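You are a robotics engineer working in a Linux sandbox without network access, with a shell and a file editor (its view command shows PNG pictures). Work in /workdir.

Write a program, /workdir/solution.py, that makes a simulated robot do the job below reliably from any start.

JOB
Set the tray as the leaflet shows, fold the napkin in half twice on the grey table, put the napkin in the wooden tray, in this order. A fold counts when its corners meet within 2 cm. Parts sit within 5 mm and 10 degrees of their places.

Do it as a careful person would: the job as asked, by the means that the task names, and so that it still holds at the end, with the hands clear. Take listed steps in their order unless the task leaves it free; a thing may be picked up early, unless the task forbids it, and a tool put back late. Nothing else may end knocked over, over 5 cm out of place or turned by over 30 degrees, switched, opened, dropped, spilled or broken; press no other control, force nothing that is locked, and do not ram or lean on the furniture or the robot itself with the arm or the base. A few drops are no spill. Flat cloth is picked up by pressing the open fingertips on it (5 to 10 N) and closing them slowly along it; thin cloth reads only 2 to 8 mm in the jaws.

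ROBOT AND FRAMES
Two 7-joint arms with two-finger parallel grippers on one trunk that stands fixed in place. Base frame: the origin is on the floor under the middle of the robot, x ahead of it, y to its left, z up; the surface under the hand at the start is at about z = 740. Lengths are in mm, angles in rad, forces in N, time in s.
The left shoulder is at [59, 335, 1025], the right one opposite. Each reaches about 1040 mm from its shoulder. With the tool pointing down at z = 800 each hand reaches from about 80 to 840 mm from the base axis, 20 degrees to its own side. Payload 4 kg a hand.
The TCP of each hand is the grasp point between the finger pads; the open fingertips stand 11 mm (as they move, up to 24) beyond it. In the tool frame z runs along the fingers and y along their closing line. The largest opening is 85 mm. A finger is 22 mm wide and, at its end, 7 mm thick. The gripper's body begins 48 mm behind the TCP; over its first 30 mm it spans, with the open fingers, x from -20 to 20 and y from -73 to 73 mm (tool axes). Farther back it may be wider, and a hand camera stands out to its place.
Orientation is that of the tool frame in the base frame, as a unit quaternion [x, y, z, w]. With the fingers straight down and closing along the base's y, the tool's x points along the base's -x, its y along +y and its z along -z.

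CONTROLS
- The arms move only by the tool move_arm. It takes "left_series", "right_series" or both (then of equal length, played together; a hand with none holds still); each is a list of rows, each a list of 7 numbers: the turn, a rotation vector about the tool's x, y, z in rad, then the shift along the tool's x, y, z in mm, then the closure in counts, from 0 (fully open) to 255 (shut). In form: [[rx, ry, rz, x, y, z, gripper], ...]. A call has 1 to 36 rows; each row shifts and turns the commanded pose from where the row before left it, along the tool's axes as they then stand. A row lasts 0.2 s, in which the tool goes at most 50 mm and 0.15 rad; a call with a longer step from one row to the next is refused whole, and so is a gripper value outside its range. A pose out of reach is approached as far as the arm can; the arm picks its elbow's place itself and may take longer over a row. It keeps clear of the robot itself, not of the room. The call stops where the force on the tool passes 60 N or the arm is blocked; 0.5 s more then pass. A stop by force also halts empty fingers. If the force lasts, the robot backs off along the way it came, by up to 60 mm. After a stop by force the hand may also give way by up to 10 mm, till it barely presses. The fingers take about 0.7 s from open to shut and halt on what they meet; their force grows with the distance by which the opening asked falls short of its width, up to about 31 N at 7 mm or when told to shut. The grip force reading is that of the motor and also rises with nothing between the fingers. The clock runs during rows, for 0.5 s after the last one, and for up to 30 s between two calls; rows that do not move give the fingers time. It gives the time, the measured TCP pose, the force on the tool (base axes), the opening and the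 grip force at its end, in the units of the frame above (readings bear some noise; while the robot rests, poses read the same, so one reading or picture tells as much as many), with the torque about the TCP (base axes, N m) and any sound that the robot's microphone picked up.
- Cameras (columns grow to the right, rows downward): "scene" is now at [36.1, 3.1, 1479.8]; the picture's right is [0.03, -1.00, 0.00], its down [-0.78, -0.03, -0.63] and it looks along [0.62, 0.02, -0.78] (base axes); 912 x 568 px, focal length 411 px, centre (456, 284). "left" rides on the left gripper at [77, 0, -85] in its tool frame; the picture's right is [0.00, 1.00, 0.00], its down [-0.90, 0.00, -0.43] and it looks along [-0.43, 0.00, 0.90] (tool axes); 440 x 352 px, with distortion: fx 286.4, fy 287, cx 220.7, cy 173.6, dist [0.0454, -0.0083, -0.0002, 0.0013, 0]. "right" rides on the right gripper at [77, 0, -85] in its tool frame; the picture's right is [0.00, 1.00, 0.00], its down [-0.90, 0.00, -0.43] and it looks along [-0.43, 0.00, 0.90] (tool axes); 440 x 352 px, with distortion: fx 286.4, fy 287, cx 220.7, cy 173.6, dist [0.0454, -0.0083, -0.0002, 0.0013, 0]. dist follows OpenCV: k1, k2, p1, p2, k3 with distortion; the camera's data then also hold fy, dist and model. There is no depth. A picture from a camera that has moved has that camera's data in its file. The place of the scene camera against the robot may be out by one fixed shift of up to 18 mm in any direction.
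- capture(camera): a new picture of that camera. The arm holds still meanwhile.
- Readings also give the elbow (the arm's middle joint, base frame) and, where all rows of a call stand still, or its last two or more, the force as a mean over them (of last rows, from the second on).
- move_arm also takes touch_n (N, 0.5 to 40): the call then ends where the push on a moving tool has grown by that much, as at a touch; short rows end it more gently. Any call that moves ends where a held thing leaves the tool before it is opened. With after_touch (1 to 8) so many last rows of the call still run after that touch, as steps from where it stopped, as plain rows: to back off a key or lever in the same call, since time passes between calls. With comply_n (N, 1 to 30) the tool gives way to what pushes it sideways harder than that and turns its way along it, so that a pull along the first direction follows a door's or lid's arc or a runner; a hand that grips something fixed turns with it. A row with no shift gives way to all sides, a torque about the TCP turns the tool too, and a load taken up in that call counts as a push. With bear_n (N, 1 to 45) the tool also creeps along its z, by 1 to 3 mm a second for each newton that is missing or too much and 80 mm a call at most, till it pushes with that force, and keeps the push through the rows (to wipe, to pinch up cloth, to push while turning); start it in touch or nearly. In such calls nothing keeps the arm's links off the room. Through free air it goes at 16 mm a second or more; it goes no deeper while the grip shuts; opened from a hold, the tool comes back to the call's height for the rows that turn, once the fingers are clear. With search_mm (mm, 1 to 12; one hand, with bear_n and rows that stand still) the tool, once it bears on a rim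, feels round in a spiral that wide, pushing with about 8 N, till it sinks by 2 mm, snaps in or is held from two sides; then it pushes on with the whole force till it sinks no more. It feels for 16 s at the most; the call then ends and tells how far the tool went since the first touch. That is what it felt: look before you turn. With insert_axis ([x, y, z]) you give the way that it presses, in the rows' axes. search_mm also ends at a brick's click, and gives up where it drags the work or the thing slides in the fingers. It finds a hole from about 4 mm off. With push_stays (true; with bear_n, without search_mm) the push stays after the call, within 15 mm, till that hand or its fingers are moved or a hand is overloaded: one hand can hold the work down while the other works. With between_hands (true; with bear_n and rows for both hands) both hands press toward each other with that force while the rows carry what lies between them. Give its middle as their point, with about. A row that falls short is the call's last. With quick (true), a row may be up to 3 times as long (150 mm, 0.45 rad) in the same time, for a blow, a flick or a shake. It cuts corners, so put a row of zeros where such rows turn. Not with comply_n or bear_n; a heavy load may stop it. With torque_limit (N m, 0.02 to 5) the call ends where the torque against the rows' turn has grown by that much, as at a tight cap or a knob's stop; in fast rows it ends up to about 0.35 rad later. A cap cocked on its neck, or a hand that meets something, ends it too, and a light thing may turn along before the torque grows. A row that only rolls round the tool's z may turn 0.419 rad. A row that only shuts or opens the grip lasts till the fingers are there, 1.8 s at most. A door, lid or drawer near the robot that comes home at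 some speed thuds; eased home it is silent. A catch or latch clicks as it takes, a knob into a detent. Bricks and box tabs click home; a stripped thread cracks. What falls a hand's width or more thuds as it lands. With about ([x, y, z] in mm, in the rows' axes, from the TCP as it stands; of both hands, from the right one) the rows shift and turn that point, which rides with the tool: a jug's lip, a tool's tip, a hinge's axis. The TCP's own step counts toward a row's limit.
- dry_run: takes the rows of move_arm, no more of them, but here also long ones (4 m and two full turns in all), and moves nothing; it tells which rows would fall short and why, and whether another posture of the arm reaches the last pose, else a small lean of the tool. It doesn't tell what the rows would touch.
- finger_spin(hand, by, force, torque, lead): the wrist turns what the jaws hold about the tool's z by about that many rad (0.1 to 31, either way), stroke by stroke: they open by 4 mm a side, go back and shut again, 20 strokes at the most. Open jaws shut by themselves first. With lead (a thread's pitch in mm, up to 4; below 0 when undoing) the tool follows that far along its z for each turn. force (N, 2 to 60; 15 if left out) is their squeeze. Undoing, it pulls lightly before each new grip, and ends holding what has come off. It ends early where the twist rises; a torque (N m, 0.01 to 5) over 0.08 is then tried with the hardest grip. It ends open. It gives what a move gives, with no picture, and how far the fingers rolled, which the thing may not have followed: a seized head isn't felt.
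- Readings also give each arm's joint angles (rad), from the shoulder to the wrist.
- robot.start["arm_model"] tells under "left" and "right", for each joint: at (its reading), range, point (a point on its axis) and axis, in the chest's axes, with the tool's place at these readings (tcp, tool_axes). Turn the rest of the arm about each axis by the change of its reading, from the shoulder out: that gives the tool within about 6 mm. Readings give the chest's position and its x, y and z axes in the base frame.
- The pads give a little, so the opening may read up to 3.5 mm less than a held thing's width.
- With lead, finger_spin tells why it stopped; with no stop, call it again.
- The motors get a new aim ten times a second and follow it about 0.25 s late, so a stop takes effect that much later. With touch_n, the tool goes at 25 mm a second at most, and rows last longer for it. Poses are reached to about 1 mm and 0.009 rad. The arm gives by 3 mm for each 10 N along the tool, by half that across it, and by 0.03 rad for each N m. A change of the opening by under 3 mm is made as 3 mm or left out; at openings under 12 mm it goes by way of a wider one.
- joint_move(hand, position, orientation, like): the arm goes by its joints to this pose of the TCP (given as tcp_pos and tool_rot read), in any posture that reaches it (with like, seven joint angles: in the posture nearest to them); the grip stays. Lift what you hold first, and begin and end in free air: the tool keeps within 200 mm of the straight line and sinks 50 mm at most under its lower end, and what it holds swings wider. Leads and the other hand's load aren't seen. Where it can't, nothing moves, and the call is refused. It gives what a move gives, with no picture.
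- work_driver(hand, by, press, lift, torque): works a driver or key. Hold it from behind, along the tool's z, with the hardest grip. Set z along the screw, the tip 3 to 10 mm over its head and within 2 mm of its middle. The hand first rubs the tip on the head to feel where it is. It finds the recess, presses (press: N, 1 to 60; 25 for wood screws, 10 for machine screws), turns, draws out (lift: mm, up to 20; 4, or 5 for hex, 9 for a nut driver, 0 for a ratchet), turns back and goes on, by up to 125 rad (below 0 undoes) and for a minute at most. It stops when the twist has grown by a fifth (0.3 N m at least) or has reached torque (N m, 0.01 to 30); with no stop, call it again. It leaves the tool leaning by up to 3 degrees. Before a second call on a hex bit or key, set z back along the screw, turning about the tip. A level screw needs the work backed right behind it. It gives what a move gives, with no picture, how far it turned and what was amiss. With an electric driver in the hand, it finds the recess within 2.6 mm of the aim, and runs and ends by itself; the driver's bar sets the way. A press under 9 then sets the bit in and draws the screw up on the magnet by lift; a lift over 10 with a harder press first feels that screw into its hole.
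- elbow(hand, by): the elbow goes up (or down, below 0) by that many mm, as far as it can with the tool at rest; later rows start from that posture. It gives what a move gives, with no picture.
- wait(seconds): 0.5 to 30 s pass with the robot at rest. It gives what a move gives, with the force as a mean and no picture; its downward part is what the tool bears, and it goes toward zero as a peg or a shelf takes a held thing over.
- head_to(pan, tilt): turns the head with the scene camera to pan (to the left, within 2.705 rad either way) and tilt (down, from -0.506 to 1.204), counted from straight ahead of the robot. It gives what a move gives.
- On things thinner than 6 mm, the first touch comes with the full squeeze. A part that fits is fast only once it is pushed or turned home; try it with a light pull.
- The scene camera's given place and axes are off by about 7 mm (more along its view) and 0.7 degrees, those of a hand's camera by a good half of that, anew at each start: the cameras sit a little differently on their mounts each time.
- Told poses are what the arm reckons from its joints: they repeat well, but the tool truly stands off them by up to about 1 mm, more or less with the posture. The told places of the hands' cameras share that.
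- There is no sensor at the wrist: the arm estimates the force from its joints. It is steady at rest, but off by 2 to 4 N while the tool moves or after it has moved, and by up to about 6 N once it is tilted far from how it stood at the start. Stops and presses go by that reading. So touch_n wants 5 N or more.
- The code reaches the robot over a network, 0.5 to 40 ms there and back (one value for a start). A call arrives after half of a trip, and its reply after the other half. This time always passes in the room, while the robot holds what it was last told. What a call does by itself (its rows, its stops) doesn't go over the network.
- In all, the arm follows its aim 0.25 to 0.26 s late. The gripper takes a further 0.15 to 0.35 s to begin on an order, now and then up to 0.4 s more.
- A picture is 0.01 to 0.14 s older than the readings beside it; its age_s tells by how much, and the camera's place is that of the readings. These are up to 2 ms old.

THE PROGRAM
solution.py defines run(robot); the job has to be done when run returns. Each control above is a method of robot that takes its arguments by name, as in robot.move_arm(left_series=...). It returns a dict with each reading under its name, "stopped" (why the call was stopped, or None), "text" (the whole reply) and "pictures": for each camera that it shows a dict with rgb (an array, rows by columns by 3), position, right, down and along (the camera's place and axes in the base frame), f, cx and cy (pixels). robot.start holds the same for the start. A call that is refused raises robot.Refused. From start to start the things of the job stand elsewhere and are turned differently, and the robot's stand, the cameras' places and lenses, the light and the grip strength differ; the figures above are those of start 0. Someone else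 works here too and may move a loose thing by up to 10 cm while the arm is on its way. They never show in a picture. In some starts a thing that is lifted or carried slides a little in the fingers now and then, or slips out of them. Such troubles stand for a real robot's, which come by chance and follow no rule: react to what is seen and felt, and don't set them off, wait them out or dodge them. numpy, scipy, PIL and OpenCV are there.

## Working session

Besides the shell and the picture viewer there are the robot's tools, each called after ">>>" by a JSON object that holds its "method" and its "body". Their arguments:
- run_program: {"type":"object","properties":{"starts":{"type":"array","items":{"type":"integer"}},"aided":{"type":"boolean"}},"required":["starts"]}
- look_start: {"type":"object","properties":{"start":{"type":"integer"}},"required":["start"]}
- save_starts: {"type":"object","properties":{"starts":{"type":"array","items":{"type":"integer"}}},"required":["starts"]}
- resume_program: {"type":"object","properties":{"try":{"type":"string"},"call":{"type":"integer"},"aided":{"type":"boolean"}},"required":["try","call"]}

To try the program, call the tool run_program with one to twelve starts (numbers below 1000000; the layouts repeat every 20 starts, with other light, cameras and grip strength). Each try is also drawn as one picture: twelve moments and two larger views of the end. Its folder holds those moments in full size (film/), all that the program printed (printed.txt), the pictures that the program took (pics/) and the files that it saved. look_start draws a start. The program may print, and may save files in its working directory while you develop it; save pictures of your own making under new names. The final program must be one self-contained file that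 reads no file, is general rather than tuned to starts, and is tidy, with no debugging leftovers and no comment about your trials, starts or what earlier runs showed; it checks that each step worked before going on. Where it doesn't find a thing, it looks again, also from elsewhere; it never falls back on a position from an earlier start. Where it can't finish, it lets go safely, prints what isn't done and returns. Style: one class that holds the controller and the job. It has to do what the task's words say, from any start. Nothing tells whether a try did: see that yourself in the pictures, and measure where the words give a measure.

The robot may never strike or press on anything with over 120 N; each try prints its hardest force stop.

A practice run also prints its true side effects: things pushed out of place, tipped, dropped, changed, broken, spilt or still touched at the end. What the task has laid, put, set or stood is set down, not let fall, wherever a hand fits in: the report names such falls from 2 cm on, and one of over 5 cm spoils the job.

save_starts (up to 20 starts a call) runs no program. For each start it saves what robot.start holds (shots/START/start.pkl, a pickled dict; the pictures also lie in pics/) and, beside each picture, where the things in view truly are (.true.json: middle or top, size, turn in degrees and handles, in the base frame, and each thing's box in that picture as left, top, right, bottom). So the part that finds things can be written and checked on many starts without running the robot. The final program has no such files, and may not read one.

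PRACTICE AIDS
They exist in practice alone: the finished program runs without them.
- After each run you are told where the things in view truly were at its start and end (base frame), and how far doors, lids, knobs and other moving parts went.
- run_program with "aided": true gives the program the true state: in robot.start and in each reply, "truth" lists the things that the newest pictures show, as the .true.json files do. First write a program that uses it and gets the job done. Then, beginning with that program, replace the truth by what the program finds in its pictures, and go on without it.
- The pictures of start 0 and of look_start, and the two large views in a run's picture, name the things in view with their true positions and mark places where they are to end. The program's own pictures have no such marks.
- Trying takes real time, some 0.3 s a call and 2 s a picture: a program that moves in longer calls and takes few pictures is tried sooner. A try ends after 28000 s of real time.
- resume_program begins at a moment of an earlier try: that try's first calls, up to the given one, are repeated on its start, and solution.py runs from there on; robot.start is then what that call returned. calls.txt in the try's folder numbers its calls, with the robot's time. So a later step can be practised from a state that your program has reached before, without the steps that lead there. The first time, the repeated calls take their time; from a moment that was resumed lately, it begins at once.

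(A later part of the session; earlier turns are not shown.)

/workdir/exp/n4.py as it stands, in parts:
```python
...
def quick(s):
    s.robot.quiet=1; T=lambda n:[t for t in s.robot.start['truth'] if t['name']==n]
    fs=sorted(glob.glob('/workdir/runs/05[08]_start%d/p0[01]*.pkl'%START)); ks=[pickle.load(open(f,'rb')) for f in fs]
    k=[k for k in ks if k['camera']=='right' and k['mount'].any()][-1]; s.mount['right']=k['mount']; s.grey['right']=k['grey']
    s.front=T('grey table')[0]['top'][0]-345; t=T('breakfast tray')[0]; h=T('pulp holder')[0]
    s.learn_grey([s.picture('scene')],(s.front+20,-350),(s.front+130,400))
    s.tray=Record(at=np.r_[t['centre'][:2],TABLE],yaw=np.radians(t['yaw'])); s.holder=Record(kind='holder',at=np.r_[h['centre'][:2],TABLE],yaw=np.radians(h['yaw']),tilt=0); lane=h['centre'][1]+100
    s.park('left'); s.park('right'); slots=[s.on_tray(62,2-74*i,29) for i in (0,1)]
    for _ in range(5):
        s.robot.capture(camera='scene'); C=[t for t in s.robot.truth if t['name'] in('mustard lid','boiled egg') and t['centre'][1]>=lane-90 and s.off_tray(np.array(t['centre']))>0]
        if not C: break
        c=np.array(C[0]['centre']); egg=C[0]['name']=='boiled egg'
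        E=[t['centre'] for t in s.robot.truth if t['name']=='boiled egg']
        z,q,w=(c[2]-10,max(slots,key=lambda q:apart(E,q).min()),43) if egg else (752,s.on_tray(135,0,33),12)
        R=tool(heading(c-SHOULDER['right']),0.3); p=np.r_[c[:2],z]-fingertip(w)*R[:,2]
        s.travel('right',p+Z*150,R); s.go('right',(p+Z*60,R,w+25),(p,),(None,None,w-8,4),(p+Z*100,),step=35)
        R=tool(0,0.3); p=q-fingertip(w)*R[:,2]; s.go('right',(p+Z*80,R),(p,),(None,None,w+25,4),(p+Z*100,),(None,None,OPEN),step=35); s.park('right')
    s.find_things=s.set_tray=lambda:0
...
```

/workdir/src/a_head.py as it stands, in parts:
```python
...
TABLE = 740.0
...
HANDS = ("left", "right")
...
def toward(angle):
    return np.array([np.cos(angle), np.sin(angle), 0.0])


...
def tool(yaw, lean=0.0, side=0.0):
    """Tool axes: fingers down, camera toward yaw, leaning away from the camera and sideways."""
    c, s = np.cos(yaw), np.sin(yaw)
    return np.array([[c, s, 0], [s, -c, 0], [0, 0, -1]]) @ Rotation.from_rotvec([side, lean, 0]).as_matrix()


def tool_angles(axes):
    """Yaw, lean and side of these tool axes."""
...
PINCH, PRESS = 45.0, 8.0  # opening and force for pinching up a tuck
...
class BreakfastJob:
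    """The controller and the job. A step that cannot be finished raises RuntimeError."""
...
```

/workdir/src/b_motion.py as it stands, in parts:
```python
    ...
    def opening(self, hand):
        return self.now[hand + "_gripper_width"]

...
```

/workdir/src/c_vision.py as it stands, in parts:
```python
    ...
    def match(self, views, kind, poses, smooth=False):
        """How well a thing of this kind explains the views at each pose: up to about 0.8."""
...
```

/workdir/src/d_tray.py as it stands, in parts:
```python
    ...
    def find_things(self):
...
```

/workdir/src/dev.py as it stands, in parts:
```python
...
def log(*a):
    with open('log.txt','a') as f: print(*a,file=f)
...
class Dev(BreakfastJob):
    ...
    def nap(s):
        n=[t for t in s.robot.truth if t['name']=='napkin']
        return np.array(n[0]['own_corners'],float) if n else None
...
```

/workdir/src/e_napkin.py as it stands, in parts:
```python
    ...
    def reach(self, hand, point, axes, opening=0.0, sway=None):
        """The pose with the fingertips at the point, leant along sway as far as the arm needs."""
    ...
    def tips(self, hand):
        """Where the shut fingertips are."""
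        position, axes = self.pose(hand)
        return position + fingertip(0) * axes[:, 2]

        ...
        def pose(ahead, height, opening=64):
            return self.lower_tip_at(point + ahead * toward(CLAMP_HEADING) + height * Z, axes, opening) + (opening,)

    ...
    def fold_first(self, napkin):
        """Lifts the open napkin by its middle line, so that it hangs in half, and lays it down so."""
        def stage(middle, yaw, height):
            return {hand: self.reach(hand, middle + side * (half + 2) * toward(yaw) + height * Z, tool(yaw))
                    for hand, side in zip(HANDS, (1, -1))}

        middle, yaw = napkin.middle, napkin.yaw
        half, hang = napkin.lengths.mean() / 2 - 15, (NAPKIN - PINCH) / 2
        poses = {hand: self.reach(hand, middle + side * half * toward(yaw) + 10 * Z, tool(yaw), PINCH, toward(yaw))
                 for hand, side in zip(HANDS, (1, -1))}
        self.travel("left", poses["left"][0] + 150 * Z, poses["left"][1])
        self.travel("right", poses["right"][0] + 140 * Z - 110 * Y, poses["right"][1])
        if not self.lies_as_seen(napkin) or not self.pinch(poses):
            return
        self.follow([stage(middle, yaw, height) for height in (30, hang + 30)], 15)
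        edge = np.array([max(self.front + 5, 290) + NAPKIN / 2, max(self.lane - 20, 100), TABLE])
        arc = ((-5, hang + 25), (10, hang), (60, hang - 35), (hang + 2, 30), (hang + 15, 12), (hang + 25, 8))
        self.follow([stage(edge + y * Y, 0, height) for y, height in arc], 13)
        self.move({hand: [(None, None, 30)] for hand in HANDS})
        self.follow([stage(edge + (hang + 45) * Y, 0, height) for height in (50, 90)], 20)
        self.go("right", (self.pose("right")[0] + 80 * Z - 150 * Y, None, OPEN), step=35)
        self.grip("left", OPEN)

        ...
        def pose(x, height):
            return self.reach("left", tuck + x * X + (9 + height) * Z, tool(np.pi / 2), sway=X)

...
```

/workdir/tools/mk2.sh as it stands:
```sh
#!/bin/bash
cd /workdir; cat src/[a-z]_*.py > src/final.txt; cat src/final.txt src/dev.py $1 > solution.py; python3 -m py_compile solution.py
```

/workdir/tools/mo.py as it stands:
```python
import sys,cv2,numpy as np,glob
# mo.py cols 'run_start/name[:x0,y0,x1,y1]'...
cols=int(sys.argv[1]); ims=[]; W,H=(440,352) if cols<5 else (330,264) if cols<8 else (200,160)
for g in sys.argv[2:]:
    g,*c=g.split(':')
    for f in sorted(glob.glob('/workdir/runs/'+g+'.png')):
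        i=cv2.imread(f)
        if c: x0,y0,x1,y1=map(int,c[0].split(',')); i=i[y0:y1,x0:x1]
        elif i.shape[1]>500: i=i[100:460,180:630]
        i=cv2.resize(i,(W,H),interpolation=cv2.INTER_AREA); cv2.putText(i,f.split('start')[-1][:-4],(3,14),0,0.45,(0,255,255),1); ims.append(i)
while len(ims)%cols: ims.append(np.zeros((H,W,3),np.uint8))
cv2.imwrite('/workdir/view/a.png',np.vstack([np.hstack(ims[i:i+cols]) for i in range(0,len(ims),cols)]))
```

View /workdir/view/a.png

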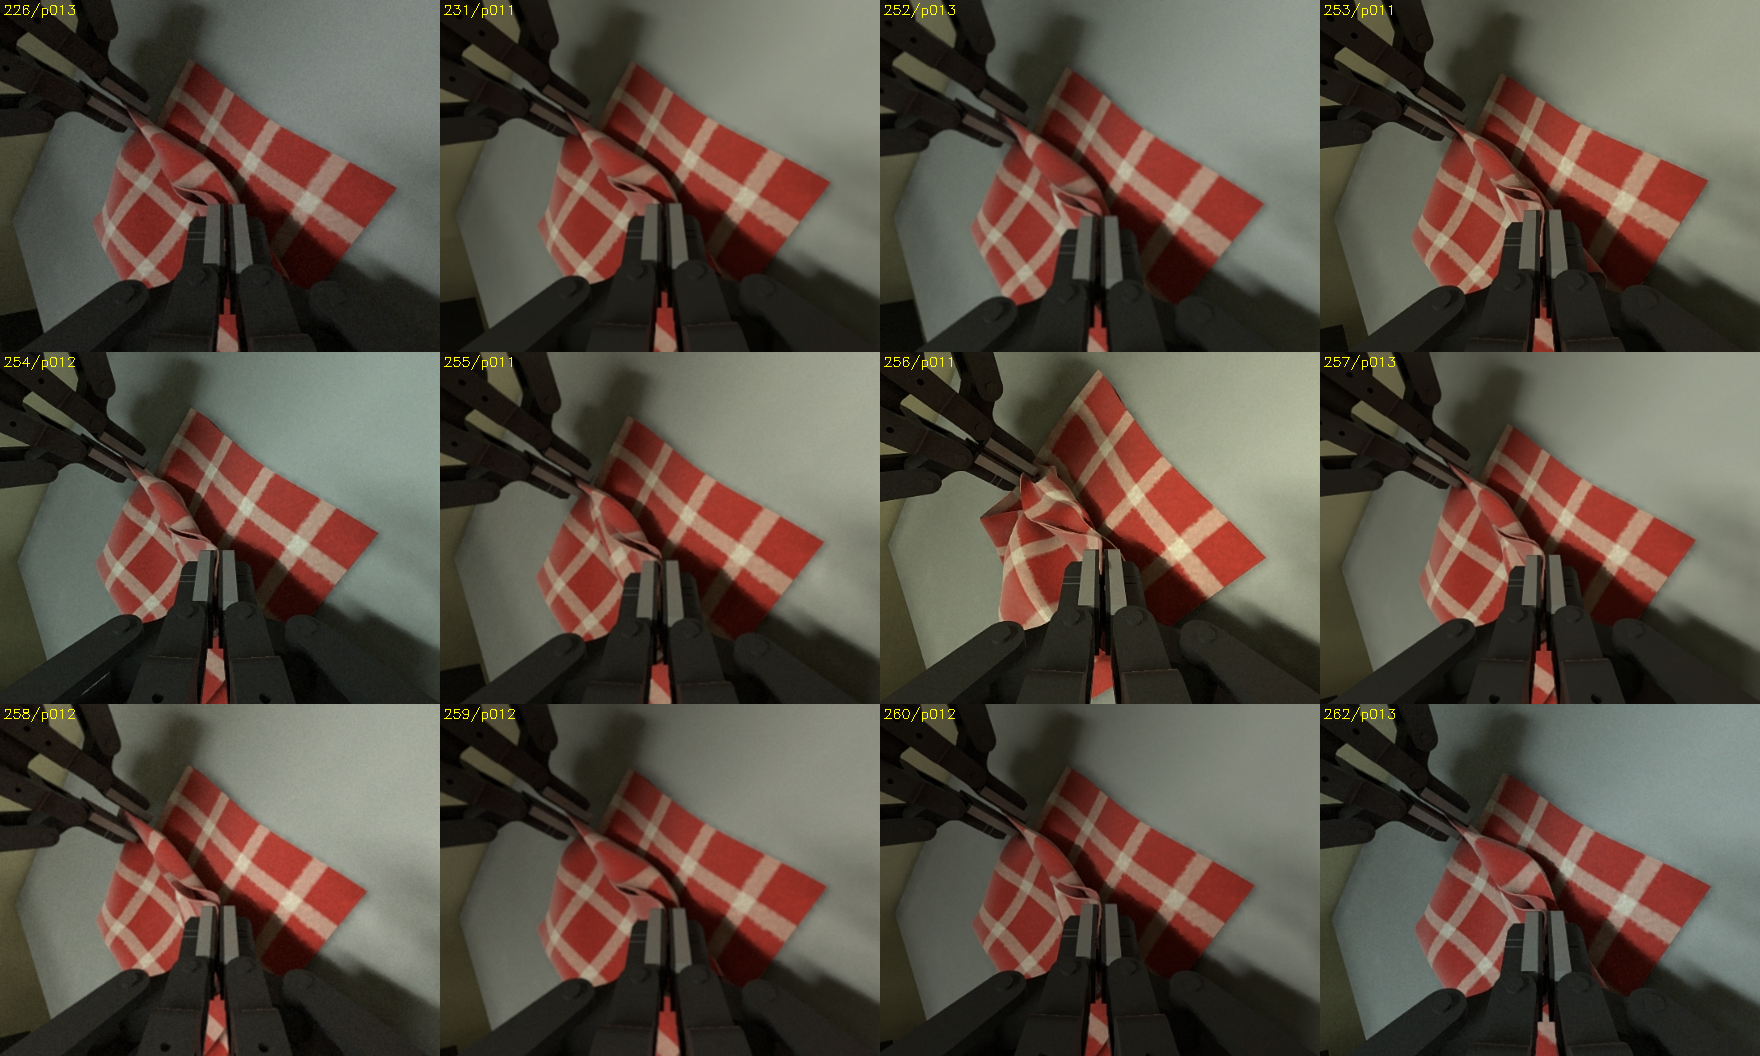

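```bash
cd /workdir; python3 - <<'E'
s=open('exp/n4.py').read()
s=s.replace("""    k=[k for k in ks if k['camera']=='right' and k['mount'].any()][-1]; s.mount['right']=k['mount']; s.grey['right']=k['grey']
""","""    if ks: k=[k for k in ks if k['camera']=='right' and k['mount'].any()][-1]; s.mount['right']=k['mount']; s.grey['right']=k['grey']
    else: s.find_parts=lambda:0; s.find_things()
""")
open('exp/n4.py','w').write(s)
open('exp/f1.py','w').write('''
def follow(s,stages,step):
    for st in stages:
        BreakfastJob.follow(s,[st],step)
        if getattr(s,'infirst',0):
            s.robot.capture(camera='right'); K=s.nap()
            log('F',s.robot.n,'p%d'%(s.robot.k-1),*[(s.pose(h)[0]-st[h][0]).round().astype(int).tolist() for h in st],s.tips('right').round().astype(int).tolist(),*[s.opening(h) for h in st],K is not None and K.astype(int).tolist())
def fold_first(s,n):
    s.infirst=1; BreakfastJob.fold_first(s,n); s.infirst=0
def fold_second(s,n): raise RuntimeError('enough')
Dev.follow=follow; Dev.fold_first=fold_first; Dev.fold_second=fold_second
''')
E
tools/mk2.sh "exp/n4.py exp/f1.py"
```

```text
(no output)
```

>>> {"method": "run_program", "body": {"starts": [256,276,296,316,265,266], "aided": true}}

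```text
start 256: the program ran to its end; ended at 156 s after 72 calls; force stops 0; side effects: none; picture: runs/061_start256/film.png
truly, at the start (base frame, mm): breakfast tray middle [698.0, -54.0, 751.0], turned -91.0 degrees; egg cup middle [444.0, -41.0, 758.0], turned 100.0 degrees; boiled egg middle [459.0, 116.0, 772.0], turned 84.0 degrees; egg cup middle [537.0, -56.0, 758.0], turned 96.0 degrees; boiled egg middle [451.0, 43.0, 772.0], turned 84.0 degrees; egg spoon middle [468.0, -117.0, 748.0], turned -97.0 degrees; egg spoon middle [495.0, -165.0, 748.0], turned -88.0 degrees; salt pot middle [444.0, -211.0, 768.0], turned -84.0 degrees; pepper pot middle [501.0, -278.0, 768.0], turned 13.0 degrees; mustard pot middle [599.0, -297.0, 757.0], turned -131.0 degrees; mustard lid middle [449.0, 274.0, 754.0], turned 3.0 degrees; napkin middle [682.0, 334.0, 740.0], its own corners [[546.0, 509.0, 741.0], [508.0, 209.0, 741.0], [809.0, 166.0, 741.0], [847.0, 466.0, 741.0]], 100% lying open; grey table top [747.0, 134.0, 740.0], turned 90.0 degrees; wooden tray top [699.0, 26.0, 748.0], turned -91.0 degrees; pulp holder middle [455.0, 79.0, 749.0], turned 84.0 degrees; breakfast leaflet middle [932.0, 9.0, 873.0], turned -89.0 degrees
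truly, at the end (base frame, mm): breakfast tray middle [698.0, -54.0, 751.0], turned -91.0 degrees; egg cup middle [444.0, -41.0, 758.0], turned 100.0 degrees; boiled egg middle [700.0, -114.0, 780.0], turned 36.0 degrees; egg cup middle [537.0, -56.0, 758.0], turned 96.0 degrees; boiled egg middle [451.0, 43.0, 772.0], turned 84.0 degrees; mustard lid middle [701.0, -187.0, 772.0], turned -46.0 degrees; napkin middle [556.0, 258.0, 742.0], its own corners [[397.0, 185.0, 741.0], [404.0, 186.0, 742.0], [706.0, 185.0, 742.0], [701.0, 189.0, 741.0]], 53% lying open; grey table top [747.0, 134.0, 740.0], turned 90.0 degrees
Not done: folding the napkin, putting the napkin in the tray (enough).

start 276: the program ran to its end; ended at 209 s after 102 calls; force stops 0; side effects: none; picture: runs/061_start276/film.png
truly, at the start (base frame, mm): breakfast tray middle [698.0, -54.0, 751.0], turned -91.0 degrees; egg cup middle [444.0, -41.0, 758.0], turned 100.0 degrees; boiled egg middle [459.0, 116.0, 772.0], turned 84.0 degrees; egg cup middle [537.0, -56.0, 758.0], turned 96.0 degrees; boiled egg middle [451.0, 43.0, 772.0], turned 84.0 degrees; egg spoon middle [468.0, -117.0, 748.0], turned -97.0 degrees; egg spoon middle [495.0, -165.0, 748.0], turned -88.0 degrees; salt pot middle [444.0, -211.0, 768.0], turned -84.0 degrees; pepper pot middle [501.0, -278.0, 768.0], turned 13.0 degrees; mustard pot middle [599.0, -297.0, 757.0], turned -131.0 degrees; mustard lid middle [449.0, 274.0, 754.0], turned 3.0 degrees; napkin middle [682.0, 334.0, 740.0], its own corners [[546.0, 509.0, 741.0], [508.0, 209.0, 741.0], [809.0, 166.0, 741.0], [847.0, 466.0, 741.0]], 100% lying open; grey table top [747.0, 134.0, 740.0], turned 90.0 degrees; wooden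 tray top [699.0, 26.0, 748.0], turned -91.0 degrees; pulp holder middle [455.0, 79.0, 749.0], turned 84.0 degrees
truly, at the end (base frame, mm): breakfast tray middle [698.0, -54.0, 751.0], turned -91.0 degrees; boiled egg middle [700.0, -116.0, 780.0], turned 36.0 degrees; mustard lid middle [696.0, -190.0, 772.0], turned -53.0 degrees; napkin middle [557.0, 262.0, 742.0], its own corners [[391.0, 209.0, 741.0], [403.0, 191.0, 742.0], [706.0, 181.0, 741.0], [695.0, 185.0, 741.0]], 53% lying open; wooden tray top [699.0, 26.0, 748.0], turned -91.0 degrees
Not done: folding the napkin, putting the napkin in the tray (enough).

start 296: the program ran to its end; ended at 214 s after 101 calls; force stops 0; side effects: none; picture: runs/061_start296/film.png
truly, at the start (base frame, mm): breakfast tray middle [698.0, -53.0, 751.0], turned -91.0 degrees; egg cup middle [444.0, -41.0, 758.0], turned 100.0 degrees; boiled egg middle [459.0, 116.0, 772.0], turned 84.0 degrees; egg cup middle [537.0, -56.0, 758.0], turned 96.0 degrees; boiled egg middle [451.0, 43.0, 772.0], turned 84.0 degrees; egg spoon middle [468.0, -117.0, 748.0], turned -97.0 degrees; egg spoon middle [495.0, -164.0, 748.0], turned -88.0 degrees; salt pot middle [444.0, -211.0, 768.0], turned -84.0 degrees; pepper pot middle [501.0, -277.0, 768.0], turned 13.0 degrees; mustard pot middle [599.0, -297.0, 757.0], turned -131.0 degrees; mustard lid middle [449.0, 274.0, 754.0], turned 3.0 degrees; napkin middle [682.0, 334.0, 740.0], its own corners [[546.0, 510.0, 741.0], [508.0, 210.0, 741.0], [809.0, 166.0, 741.0], [846.0, 466.0, 741.0]], 100% lying open; grey table top [747.0, 134.0, 740.0], turned 90.0 degrees; wooden tray top [699.0, 27.0, 748.0], turned -91.0 degrees; pulp holder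 middle [455.0, 80.0, 749.0], turned 84.0 degrees
truly, at the end (base frame, mm): breakfast tray middle [698.0, -53.0, 751.0], turned -91.0 degrees; egg cup middle [444.0, -41.0, 758.0], turned 100.0 degrees; boiled egg middle [700.0, -114.0, 780.0], turned 36.0 degrees; egg cup middle [537.0, -56.0, 758.0], turned 96.0 degrees; boiled egg middle [451.0, 43.0, 772.0], turned 84.0 degrees; mustard lid middle [697.0, -187.0, 772.0], turned -53.0 degrees; napkin middle [558.0, 264.0, 742.0], its own corners [[393.0, 207.0, 741.0], [406.0, 193.0, 742.0], [706.0, 185.0, 741.0], [696.0, 189.0, 741.0]], 52% lying open; grey table top [747.0, 134.0, 740.0], turned 90.0 degrees; wooden tray top [699.0, 27.0, 748.0], turned -91.0 degrees
Not done: folding the napkin, putting the napkin in the tray (enough).

start 316: the program ran to its end; ended at 206 s after 102 calls; force stops 0; side effects: none; picture: runs/061_start316/film.png
truly, at the start (base frame, mm): breakfast tray middle [698.0, -53.0, 751.0], turned -91.0 degrees; egg cup middle [444.0, -41.0, 758.0], turned 100.0 degrees; boiled egg middle [459.0, 116.0, 772.0], turned 84.0 degrees; egg cup middle [537.0, -56.0, 758.0], turned 96.0 degrees; boiled egg middle [451.0, 43.0, 772.0], turned 84.0 degrees; egg spoon middle [468.0, -117.0, 748.0], turned -97.0 degrees; egg spoon middle [495.0, -164.0, 748.0], turned -88.0 degrees; salt pot middle [444.0, -211.0, 768.0], turned -84.0 degrees; pepper pot middle [501.0, -277.0, 768.0], turned 13.0 degrees; mustard pot middle [599.0, -297.0, 757.0], turned -131.0 degrees; mustard lid middle [449.0, 274.0, 754.0], turned 3.0 degrees; napkin middle [682.0, 334.0, 740.0], its own corners [[546.0, 510.0, 741.0], [508.0, 210.0, 741.0], [809.0, 166.0, 741.0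], [846.0, 466.0, 741.0]], 100% lying open; grey table top [747.0, 134.0, 740.0], turned 90.0 degrees; wooden tray top [699.0, 27.0, 748.0], turned -91.0 degrees; pulp holder middle [455.0, 80.0, 749.0], turned 84.0 degrees
truly, at the end (base frame, mm): breakfast tray middle [698.0, -53.0, 751.0], turned -91.0 degrees; boiled egg middle [702.0, -113.0, 780.0], turned 36.0 degrees; boiled egg middle [451.0, 43.0, 772.0], turned 84.0 degrees; mustard lid middle [696.0, -186.0, 772.0], turned -53.0 degrees; napkin middle [562.0, 265.0, 742.0], its own corners [[397.0, 208.0, 741.0], [409.0, 196.0, 742.0], [709.0, 185.0, 742.0], [701.0, 189.0, 741.0]], 52% lying open; grey table top [747.0, 134.0, 740.0], turned 90.0 degrees
Not done: folding the napkin, putting the napkin in the tray (enough).

start 265: the program ran to its end; ended at 224 s after 104 calls; force stops 0; side effects: none; picture: runs/061_start265/film.png
truly, at the start (base frame, mm): breakfast tray middle [644.0, -90.0, 751.0], turned 87.0 degrees; egg cup middle [410.0, -52.0, 758.0], turned 84.0 degrees; boiled egg middle [449.0, 97.0, 772.0], turned 69.0 degrees; egg cup middle [481.0, -53.0, 758.0], turned 90.0 degrees; boiled egg middle [412.0, 276.0, 768.0], turned -155.0 degrees; egg spoon middle [445.0, -116.0, 748.0], turned -92.0 degrees; egg spoon middle [436.0, -166.0, 748.0], turned -96.0 degrees; salt pot middle [449.0, -222.0, 768.0], turned 5.0 degrees; pepper pot middle [387.0, -270.0, 768.0], turned -178.0 degrees; mustard pot middle [452.0, -294.0, 757.0], turned -106.0 degrees; mustard lid middle [411.0, 201.0, 754.0], turned -10.0 degrees; napkin middle [635.0, 379.0, 740.0], its own corners [[460.0, 516.0, 741.0], [497.0, 216.0, 741.0], [799.0, 247.0, 741.0],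 [763.0, 547.0, 741.0]], 100% lying open; grey table top [697.0, 134.0, 740.0], turned 90.0 degrees; wooden tray top [640.0, -170.0, 748.0], turned 87.0 degrees; pulp holder middle [436.0, 63.0, 749.0], turned 69.0 degrees
truly, at the end (base frame, mm): breakfast tray middle [644.0, -90.0, 751.0], turned 87.0 degrees; egg cup middle [410.0, -52.0, 758.0], turned 84.0 degrees; boiled egg middle [719.0, -32.0, 780.0], turned 21.0 degrees; egg cup middle [481.0, -53.0, 758.0], turned 90.0 degrees; boiled egg middle [645.0, -28.0, 780.0], turned 144.0 degrees; egg spoon middle [445.0, -116.0, 748.0], turned -92.0 degrees; mustard lid middle [654.0, 46.0, 772.0], turned -67.0 degrees; napkin middle [511.0, 237.0, 742.0], its own corners [[351.0, 164.0, 741.0], [359.0, 166.0, 742.0], [659.0, 163.0, 742.0], [655.0, 167.0, 741.0]], 52% lying open; grey table top [697.0, 134.0, 740.0], turned 90.0 degrees; wooden tray top [640.0, -170.0, 748.0], turned 87.0 degrees
Not done: folding the napkin, putting the napkin in the tray (enough).

start 266: the program ran to its end; ended at 208 s after 99 calls; force stops 0; side effects: none; picture: runs/061_start266/film.png
truly, at the start (base frame, mm): breakfast tray middle [580.0, -93.0, 751.0], turned 93.0 degrees; egg cup middle [398.0, -15.0, 758.0], turned 114.0 degrees; boiled egg middle [313.0, 108.0, 772.0], turned 85.0 degrees; egg cup middle [374.0, -98.0, 758.0], turned 99.0 degrees; boiled egg middle [306.0, 34.0, 772.0], turned 85.0 degrees; egg spoon middle [320.0, -165.0, 748.0], turned -84.0 degrees; egg spoon middle [323.0, -381.0, 748.0], turned 171.0 degrees; salt pot middle [334.0, -277.0, 768.0], turned -170.0 degrees; pepper pot middle [419.0, -210.0, 768.0], turned -90.0 degrees; mustard pot middle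 [393.0, -312.0, 757.0], turned 60.0 degrees; mustard lid middle [308.0, 180.0, 754.0], turned -77.0 degrees; napkin middle [512.0, 347.0, 740.0], its own corners [[354.0, 503.0, 741.0], [357.0, 200.0, 741.0], [660.0, 198.0, 741.0], [657.0, 500.0, 741.0]], 100% lying open; grey table top [597.0, 84.0, 740.0], turned 90.0 degrees; wooden tray top [584.0, -173.0, 748.0], turned 93.0 degrees; pulp holder middle [309.0, 71.0, 749.0], turned 85.0 degrees; breakfast leaflet middle [827.0, -97.0, 873.0], turned -92.0 degrees
truly, at the end (base frame, mm): breakfast tray middle [580.0, -93.0, 751.0], turned 93.0 degrees; egg cup middle [398.0, -15.0, 758.0], turned 114.0 degrees; napkin middle [439.0, 251.0, 742.0], its own corners [[274.0, 196.0, 741.0], [287.0, 181.0, 742.0], [586.0, 171.0, 741.0], [577.0, 176.0, 741.0]], 52% lying open; grey table top [597.0, 84.0, 740.0], turned 90.0 degrees
Not done: folding the napkin, putting the napkin in the tray (enough).
```

```bash
cd /workdir; for s in 256 276 266; do echo == $s; grep '^F\|^EY.*elbow\|stopped\|SHORT\|^N ' runs/061_start$s/log.txt | tr -d ',' | cut -c1-170; done
```

```text
== 256
N p5 f0 [276 336] -0.15 [303 304 301 300] 
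N p6 f0 [173 319] 0.11 [303 304 301 300] 
N pinch True 3.2 2.8
F 38 p8 [-3 0 -8] [-1 -1 -9] [436 303 761] 2.0 2.5 [[404 433 741] [438 175 741] [740 209 741] [706 462 741]]
F 40 p9 [-1 0 0] [0 -1 -1] [437 303 898] 2.0 2.5 [[419 302 762] [428 303 764] [718 335 762] [721 336 765]]
F 42 p10 [0 0 -1] [0 0 1] [420 158 895] 2.0 2.5 [[400 152 760] [409 149 761] [703 148 756] [704 155 759]]
F 44 p11 [-1 0 -1] [0 0 -1] [420 173 868] 2.0 2.5 [[401 175 741] [411 164 741] [708 172 741] [705 180 741]]
F 46 p12 [1 1 0] [1 -1 0] [421 222 834] 2.0 2.5 [[402 175 741] [410 167 742] [711 166 741] [705 179 741]]
F 48 p13 [0 -2 0] [0 0 0] [419 294 770] 2.0 2.5 [[401 179 741] [408 172 742] [710 168 741] [705 181 741]]
EY 49 elbow [420 355 1241] [698 292 795] [419 293 795] [-0.1 1.0 -0.3 1.0 0.3 1.1 -0.2]
F 51 p14 [0 0 0] [0 1 1] [420 308 753] 2.0 2.5 [[400 184 741] [408 179 742] [709 175 742] [704 184 741]]
EY 52 elbow [423 329 1237] [697 308 776] [418 305 777] [0.0 1.0 -0.0 1.0 0.0 1.1 -0.0]
F 54 p15 [0 0 0] [0 0 0] [420 317 748] 2.0 2.5 [[401 186 741] [408 187 742] [710 183 742] [705 188 741]]
F 57 p16 [0 0 0] [0 0 0] [419 337 790] 30.0 30.5 [[397 185 741] [404 186 742] [706 185 742] [701 189 741]]
F 59 p17 [1 0 0] [0 0 -1] [420 337 829] 30.0 30.5 [[397 185 741] [404 186 742] [706 185 742] [701 189 741]]
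N p18 f1 [153 258] 0.00 [308 306 146 149]  m67
== 276
N p13 f0 [275 338] -0.14 [304 304 302 302] 
N p14 f0 [174 318] 0.09 [304 304 302 300] 
N pinch True 4.4 3.0
F 66 p16 [-2 -1 -7] [-2 -2 -8] [436 303 762] 1.9 1.9 [[405 434 741] [433 174 741] [736 200 741] [708 459 741]]
F 68 p17 [-1 0 0] [0 0 -2] [438 305 897] 1.9 1.9 [[418 301 761] [424 302 760] [727 327 760] [720 332 762]]
EY 69 elbow [402 355 1269] [714 330 923] [435 301 923] [-0.1 1.0 -0.2 0.7 0.1 1.4 -0.1]
F 71 p18 [0 1 0] [0 0 0] [420 158 894] 1.9 1.9 [[399 161 759] [405 158 758] [709 151 756] [703 154 758]]
F 73 p19 [0 0 -1] [0 0 -1] [419 173 868] 1.9 1.9 [[400 168 741] [405 166 741] [708 156 741] [702 170 741]]
F 75 p20 [0 0 1] [0 0 1] [420 223 835] 1.9 1.9 [[400 170 741] [404 165 742] [707 156 741] [702 170 741]]
F 77 p21 [-1 0 -1] [0 0 0] [420 294 770] 1.9 1.9 [[398 180 741] [402 174 742] [705 163 741] [700 176 741]]
EY 78 elbow [420 343 1243] [697 293 794] [419 293 794] [-0.0 1.0 -0.2 1.0 0.2 1.1 -0.2]
F 80 p22 [0 1 0] [0 0 0] [420 307 752] 1.9 1.9 [[394 194 741] [402 183 742] [705 172 742] [698 179 741]]
F 82 p23 [0 0 1] [0 1 1] [420 318 749] 1.9 1.9 [[391 209 741] [402 191 742] [706 181 741] [694 185 741]]
EY 84 elbow [424 357 1234] [697 317 774] [418 315 773] [-0.1 1.1 -0.2 1.0 0.2 1.1 -0.1]
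F 86 p24 [0 0 0] [-1 0 -1] [419 337 789] 30.0 30.0 [[391 209 741] [403 191 742] [706 181 741] [695 185 741]]
EY 87 elbow [412 367 1252] [698 337 814] [417 333 814] [-0.1 1.0 -0.2 1.0 0.2 1.1 -0.1]
F 89 p25 [0 0 0] [0 0 0] [419 337 830] 30.0 30.0 [[391 209 741] [403 191 742] [706 181 741] [695 185 741]]
N p26 f1 [152 263] -0.04 [318 307 156 150]  m1121
== 266
N p13 f0 [256 351] -0.01 [304 304 300 301] 
N p14 f0 [249 333] 0.04 [303 304 302 301] 
N pinch True 2.1 3.3
F 67 p16 [-2 0 -4] [1 -2 -8] [363 325 762] 2.1 2.1 [[338 455 741] [357 198 741] [660 216 741] [642 463 741]]
F 69 p17 [-1 1 -1] [2 -1 0] [364 326 899] 2.1 2.1 [[344 325 763] [354 324 765] [645 340 762] [647 342 766]]
F 71 p18 [0 -1 0] [0 1 1] [303 147 895] 2.1 2.1 [[283 149 760] [293 141 761] [586 137 759] [587 144 762]]
F 73 p19 [0 0 0] [1 0 -1] [303 161 868] 2.1 2.1 [[284 163 741] [295 156 741] [588 162 741] [588 166 741]]
F 75 p20 [0 0 -1] [1 -1 0] [304 210 834] 2.1 2.1 [[284 163 741] [293 157 742] [594 158 741] [588 166 741]]
F 77 p21 [0 0 0] [0 0 -1] [303 282 769] 2.1 2.1 [[283 167 741] [291 161 742] [593 160 741] [587 171 741]]
F 79 p22 [0 1 -1] [0 0 1] [303 295 753] 2.1 2.1 [[281 178 741] [290 169 742] [591 164 741] [585 173 741]]
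F 81 p23 [0 0 0] [0 1 1] [303 306 749] 2.1 2.1 [[276 195 741] [289 181 742] [588 172 741] [580 176 741]]
F 84 p24 [4 1 2] [-5 0 -4] [297 325 786] 30.0 30.0 [[274 196 741] [287 181 742] [586 171 741] [577 176 741]]
F 86 p25 [0 0 -1] [1 0 1] [304 325 831] 30.0 30.0 [[274 196 741] [287 181 742] [586 171 741] [577 176 741]]
N p26 f1 [185 253] -0.04 [313 306 154 150]  m1019
```

```bash
cd /workdir; python3 tools/mo.py 5 '061_start256/p00[89]' '061_start256/p01[358]' '061_start276/p01[67]' '061_start276/p02[136]' '061_start266/p01[67]' '061_start266/p02[136]' '061_start296/p026' '061_start316/p026' '061_start265/p02[5-8]'; ls runs/061_start276/film
```

```text
00_0s.png
01_18s.png
02_34s.png
03_55s.png
04_69s.png
05_82s.png
06_99s.png
07_113s.png
08_137s.png
09_156s.png
10_186s.png
11_209s.png
```

View /workdir/view/a.png

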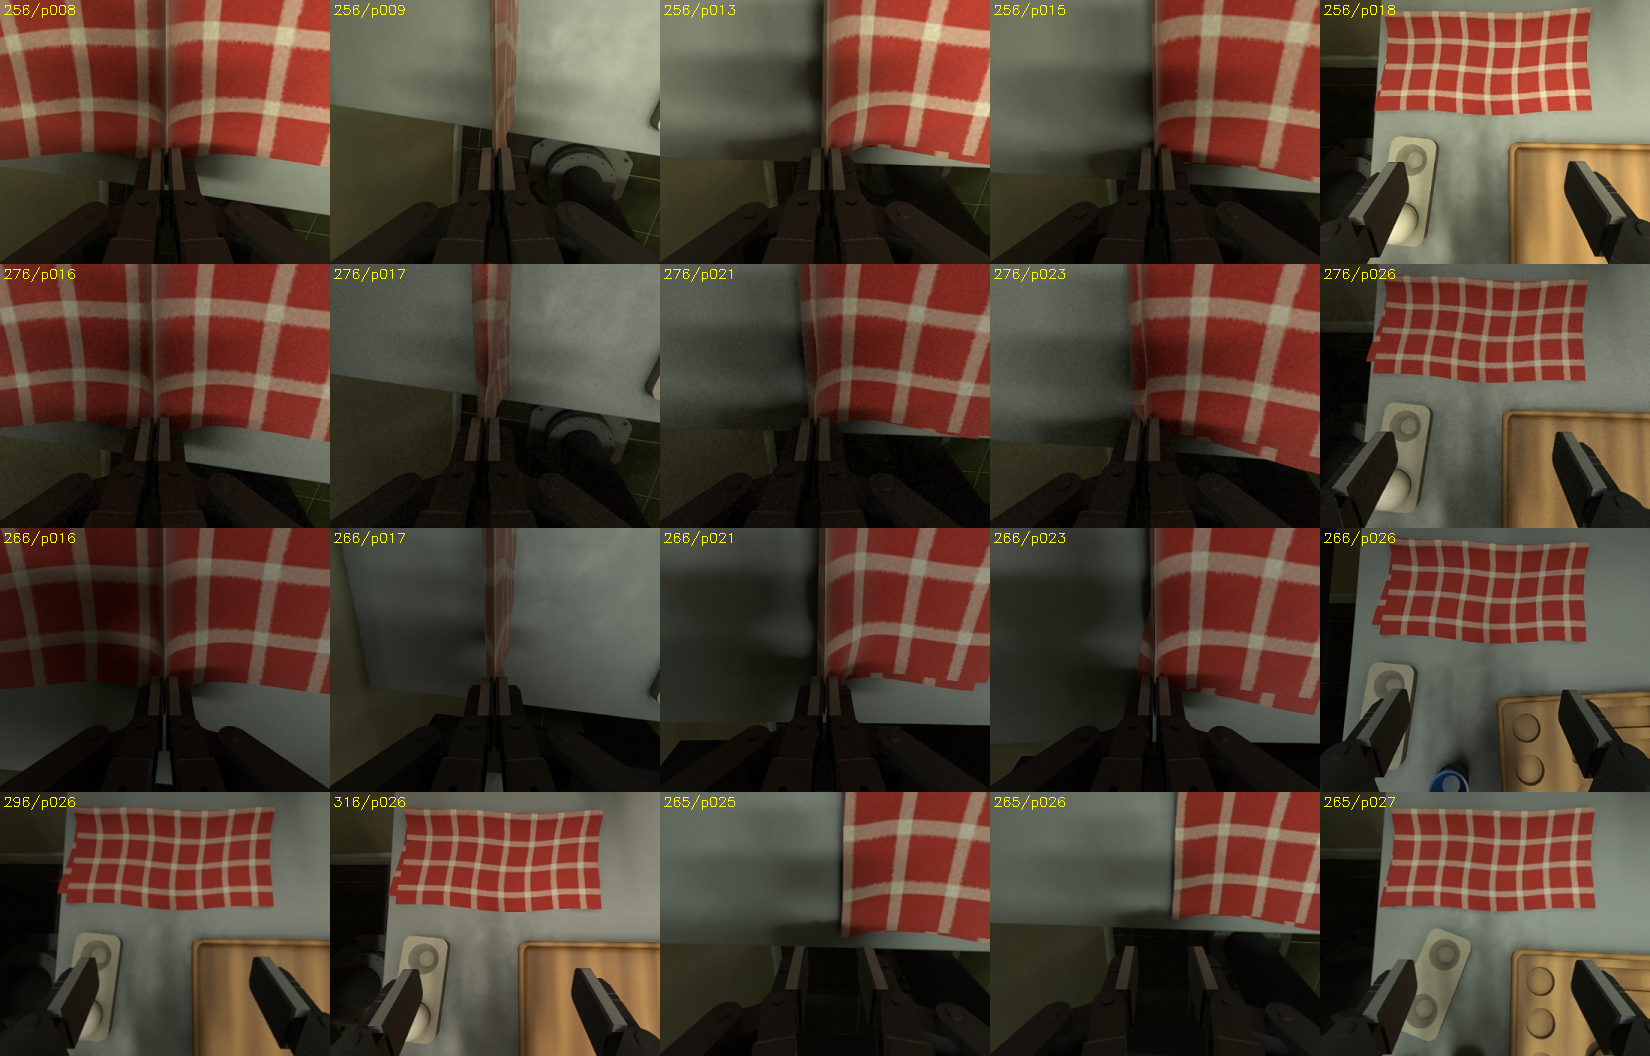

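```bash
cd /workdir; cat > tools/f1s.py <<'E'
import glob,re,sys,numpy as np
exec(open('/workdir/src/final.txt').read())
j=BreakfastJob.__new__(BreakfastJob); R=[]
for r in sys.argv[1:]:
  for d in sorted(glob.glob('/workdir/runs/%s_*'%r)):
    L=open(d+'/log.txt').read().split('\n'); I=[i for i,l in enumerate(L) if re.match(r'N pinch True [\d.]+ [\d.]+',l)]
    if not I: continue
    front=float([l for l in L if 'napkin front' in l][0].split()[-1]); i=I[-1]
    A=[l for l in L[:i] if re.match(r'N p\d',l)][-1]; B=[l for l in L[i:] if re.match(r'N p\d',l)]
    if not B: continue
    a=[float(x) for x in re.findall(r'-?[\d.]+',A.split(' ',3)[3])]; mid=np.array([a[0]+front,a[1],TABLE]); yaw=a[2]; half=(a[3]+a[4])/4-15
    ln=[tool_angles(j.reach(h,mid+s*half*toward(yaw)+10*Z,tool(yaw),PINCH,toward(yaw))[1])[1] for h,s in zip(HANDS,(1,-1))]
    R.append((abs(ln[1]),'%s lean %.2f %.2f yaw %.2f front %d %s | %s'%(d[14:],*ln,yaw,front,L[i][13:],B[0].split(' ',3)[3])))
R.sort()
for r in R: print(r[1])
E
python3 tools/f1s.py 05[4-9] 06[01] > /tmp/o.txt; awk '$4!="0.00" && $4!="-0.00"' /tmp/o.txt; wc -l /tmp/o.txt
```

```text
058_start255 lean -0.00 0.04 yaw 0.13 front 302 2.4 2.4 | [162 222] -0.00 [307 305 147 150]  m7,7
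059_start255 lean -0.00 0.04 yaw 0.13 front 302 1.9 1.9 | [154 224] -0.00 [308 306 147 150]  m5,7
060_start255 lean -0.00 0.04 yaw 0.13 front 302 1.9 2.9 | [154 223] 0.01 [309 307 147 151]  m7,8
059_start253 lean -0.00 0.06 yaw -0.07 front 352 2.0 2.0 | [155 194] -0.00 [309 306 145 149]  m6,7
060_start253 lean -0.00 0.06 yaw -0.06 front 352 2.4 2.0 | [154 195] 0.01 [310 306 145 149]  m7,8
061_start266 lean -0.00 0.14 yaw 0.04 front 252 2.1 3.3 | [185 253] -0.04 [313 306 154 150]  m10,19
061_start256 lean -0.00 0.18 yaw 0.11 front 402 3.2 2.8 | [153 258] 0.00 [308 306 146 149]  m6,7
061_start316 lean -0.00 0.18 yaw 0.11 front 402 2.0 1.7 | [159 263] -0.03 [313 304 145 149]  m9,17
059_start256 lean -0.00 0.20 yaw 0.10 front 402 2.5 2.5 | [163 258] -0.01 [309 305 146 149]  m8,8
060_start256 lean -0.00 0.20 yaw 0.11 front 402 2.0 3.2 | [152 265] -0.04 [312 305 137 149]  m9,9
061_start296 lean -0.00 0.20 yaw 0.10 front 402 2.0 2.5 | [154 264] -0.03 [314 306 154 149]  m10,19
061_start276 lean -0.00 0.20 yaw 0.09 front 402 4.4 3.0 | [152 263] -0.04 [318 307 156 150]  m11,21
86 /tmp/o.txt
```

```bash
cd /workdir; python3 - <<'E'
p='src/e_napkin.py'; s=open(p).read()
old=s[s.index('        """Lifts the open napkin by its middle line'):s.index('        middle, yaw = napkin.middle, napkin.yaw\n        half, hang')]
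new='''        """Lifts the open napkin by its middle line, so that it hangs in half, and lays it down so.

        The hands keep the lean with which they pinched, or the cloth would buckle beside the fingers.
        """
        def stage(middle, yaw, height, holding=True):
            return {hand: self.reach(hand, middle + side * (half + 2) * toward(yaw) + height * Z,
                                     tool(yaw, holding * tool_angles(poses[hand][1])[1]))
                    for hand, side in zip(HANDS, (1, -1))}

'''
s=s.replace(old,new)
s=s.replace("self.follow([stage(edge + (hang + 45) * Y, 0, height) for height in (50, 90)], 20)","self.follow([stage(edge + (hang + 45) * Y, 0, height, holding=False) for height in (50, 90)], 20)")
open(p,'w').write(s)
p='exp/f1.py'; s=open(p).read()
s=s.replace("def fold_second(s,n): raise RuntimeError('enough')\n","").replace("; Dev.fold_second=fold_second","")
open(p,'w').write(s)
E
tools/mk2.sh "exp/n4.py exp/f1.py"
```

```text
(no output)
```

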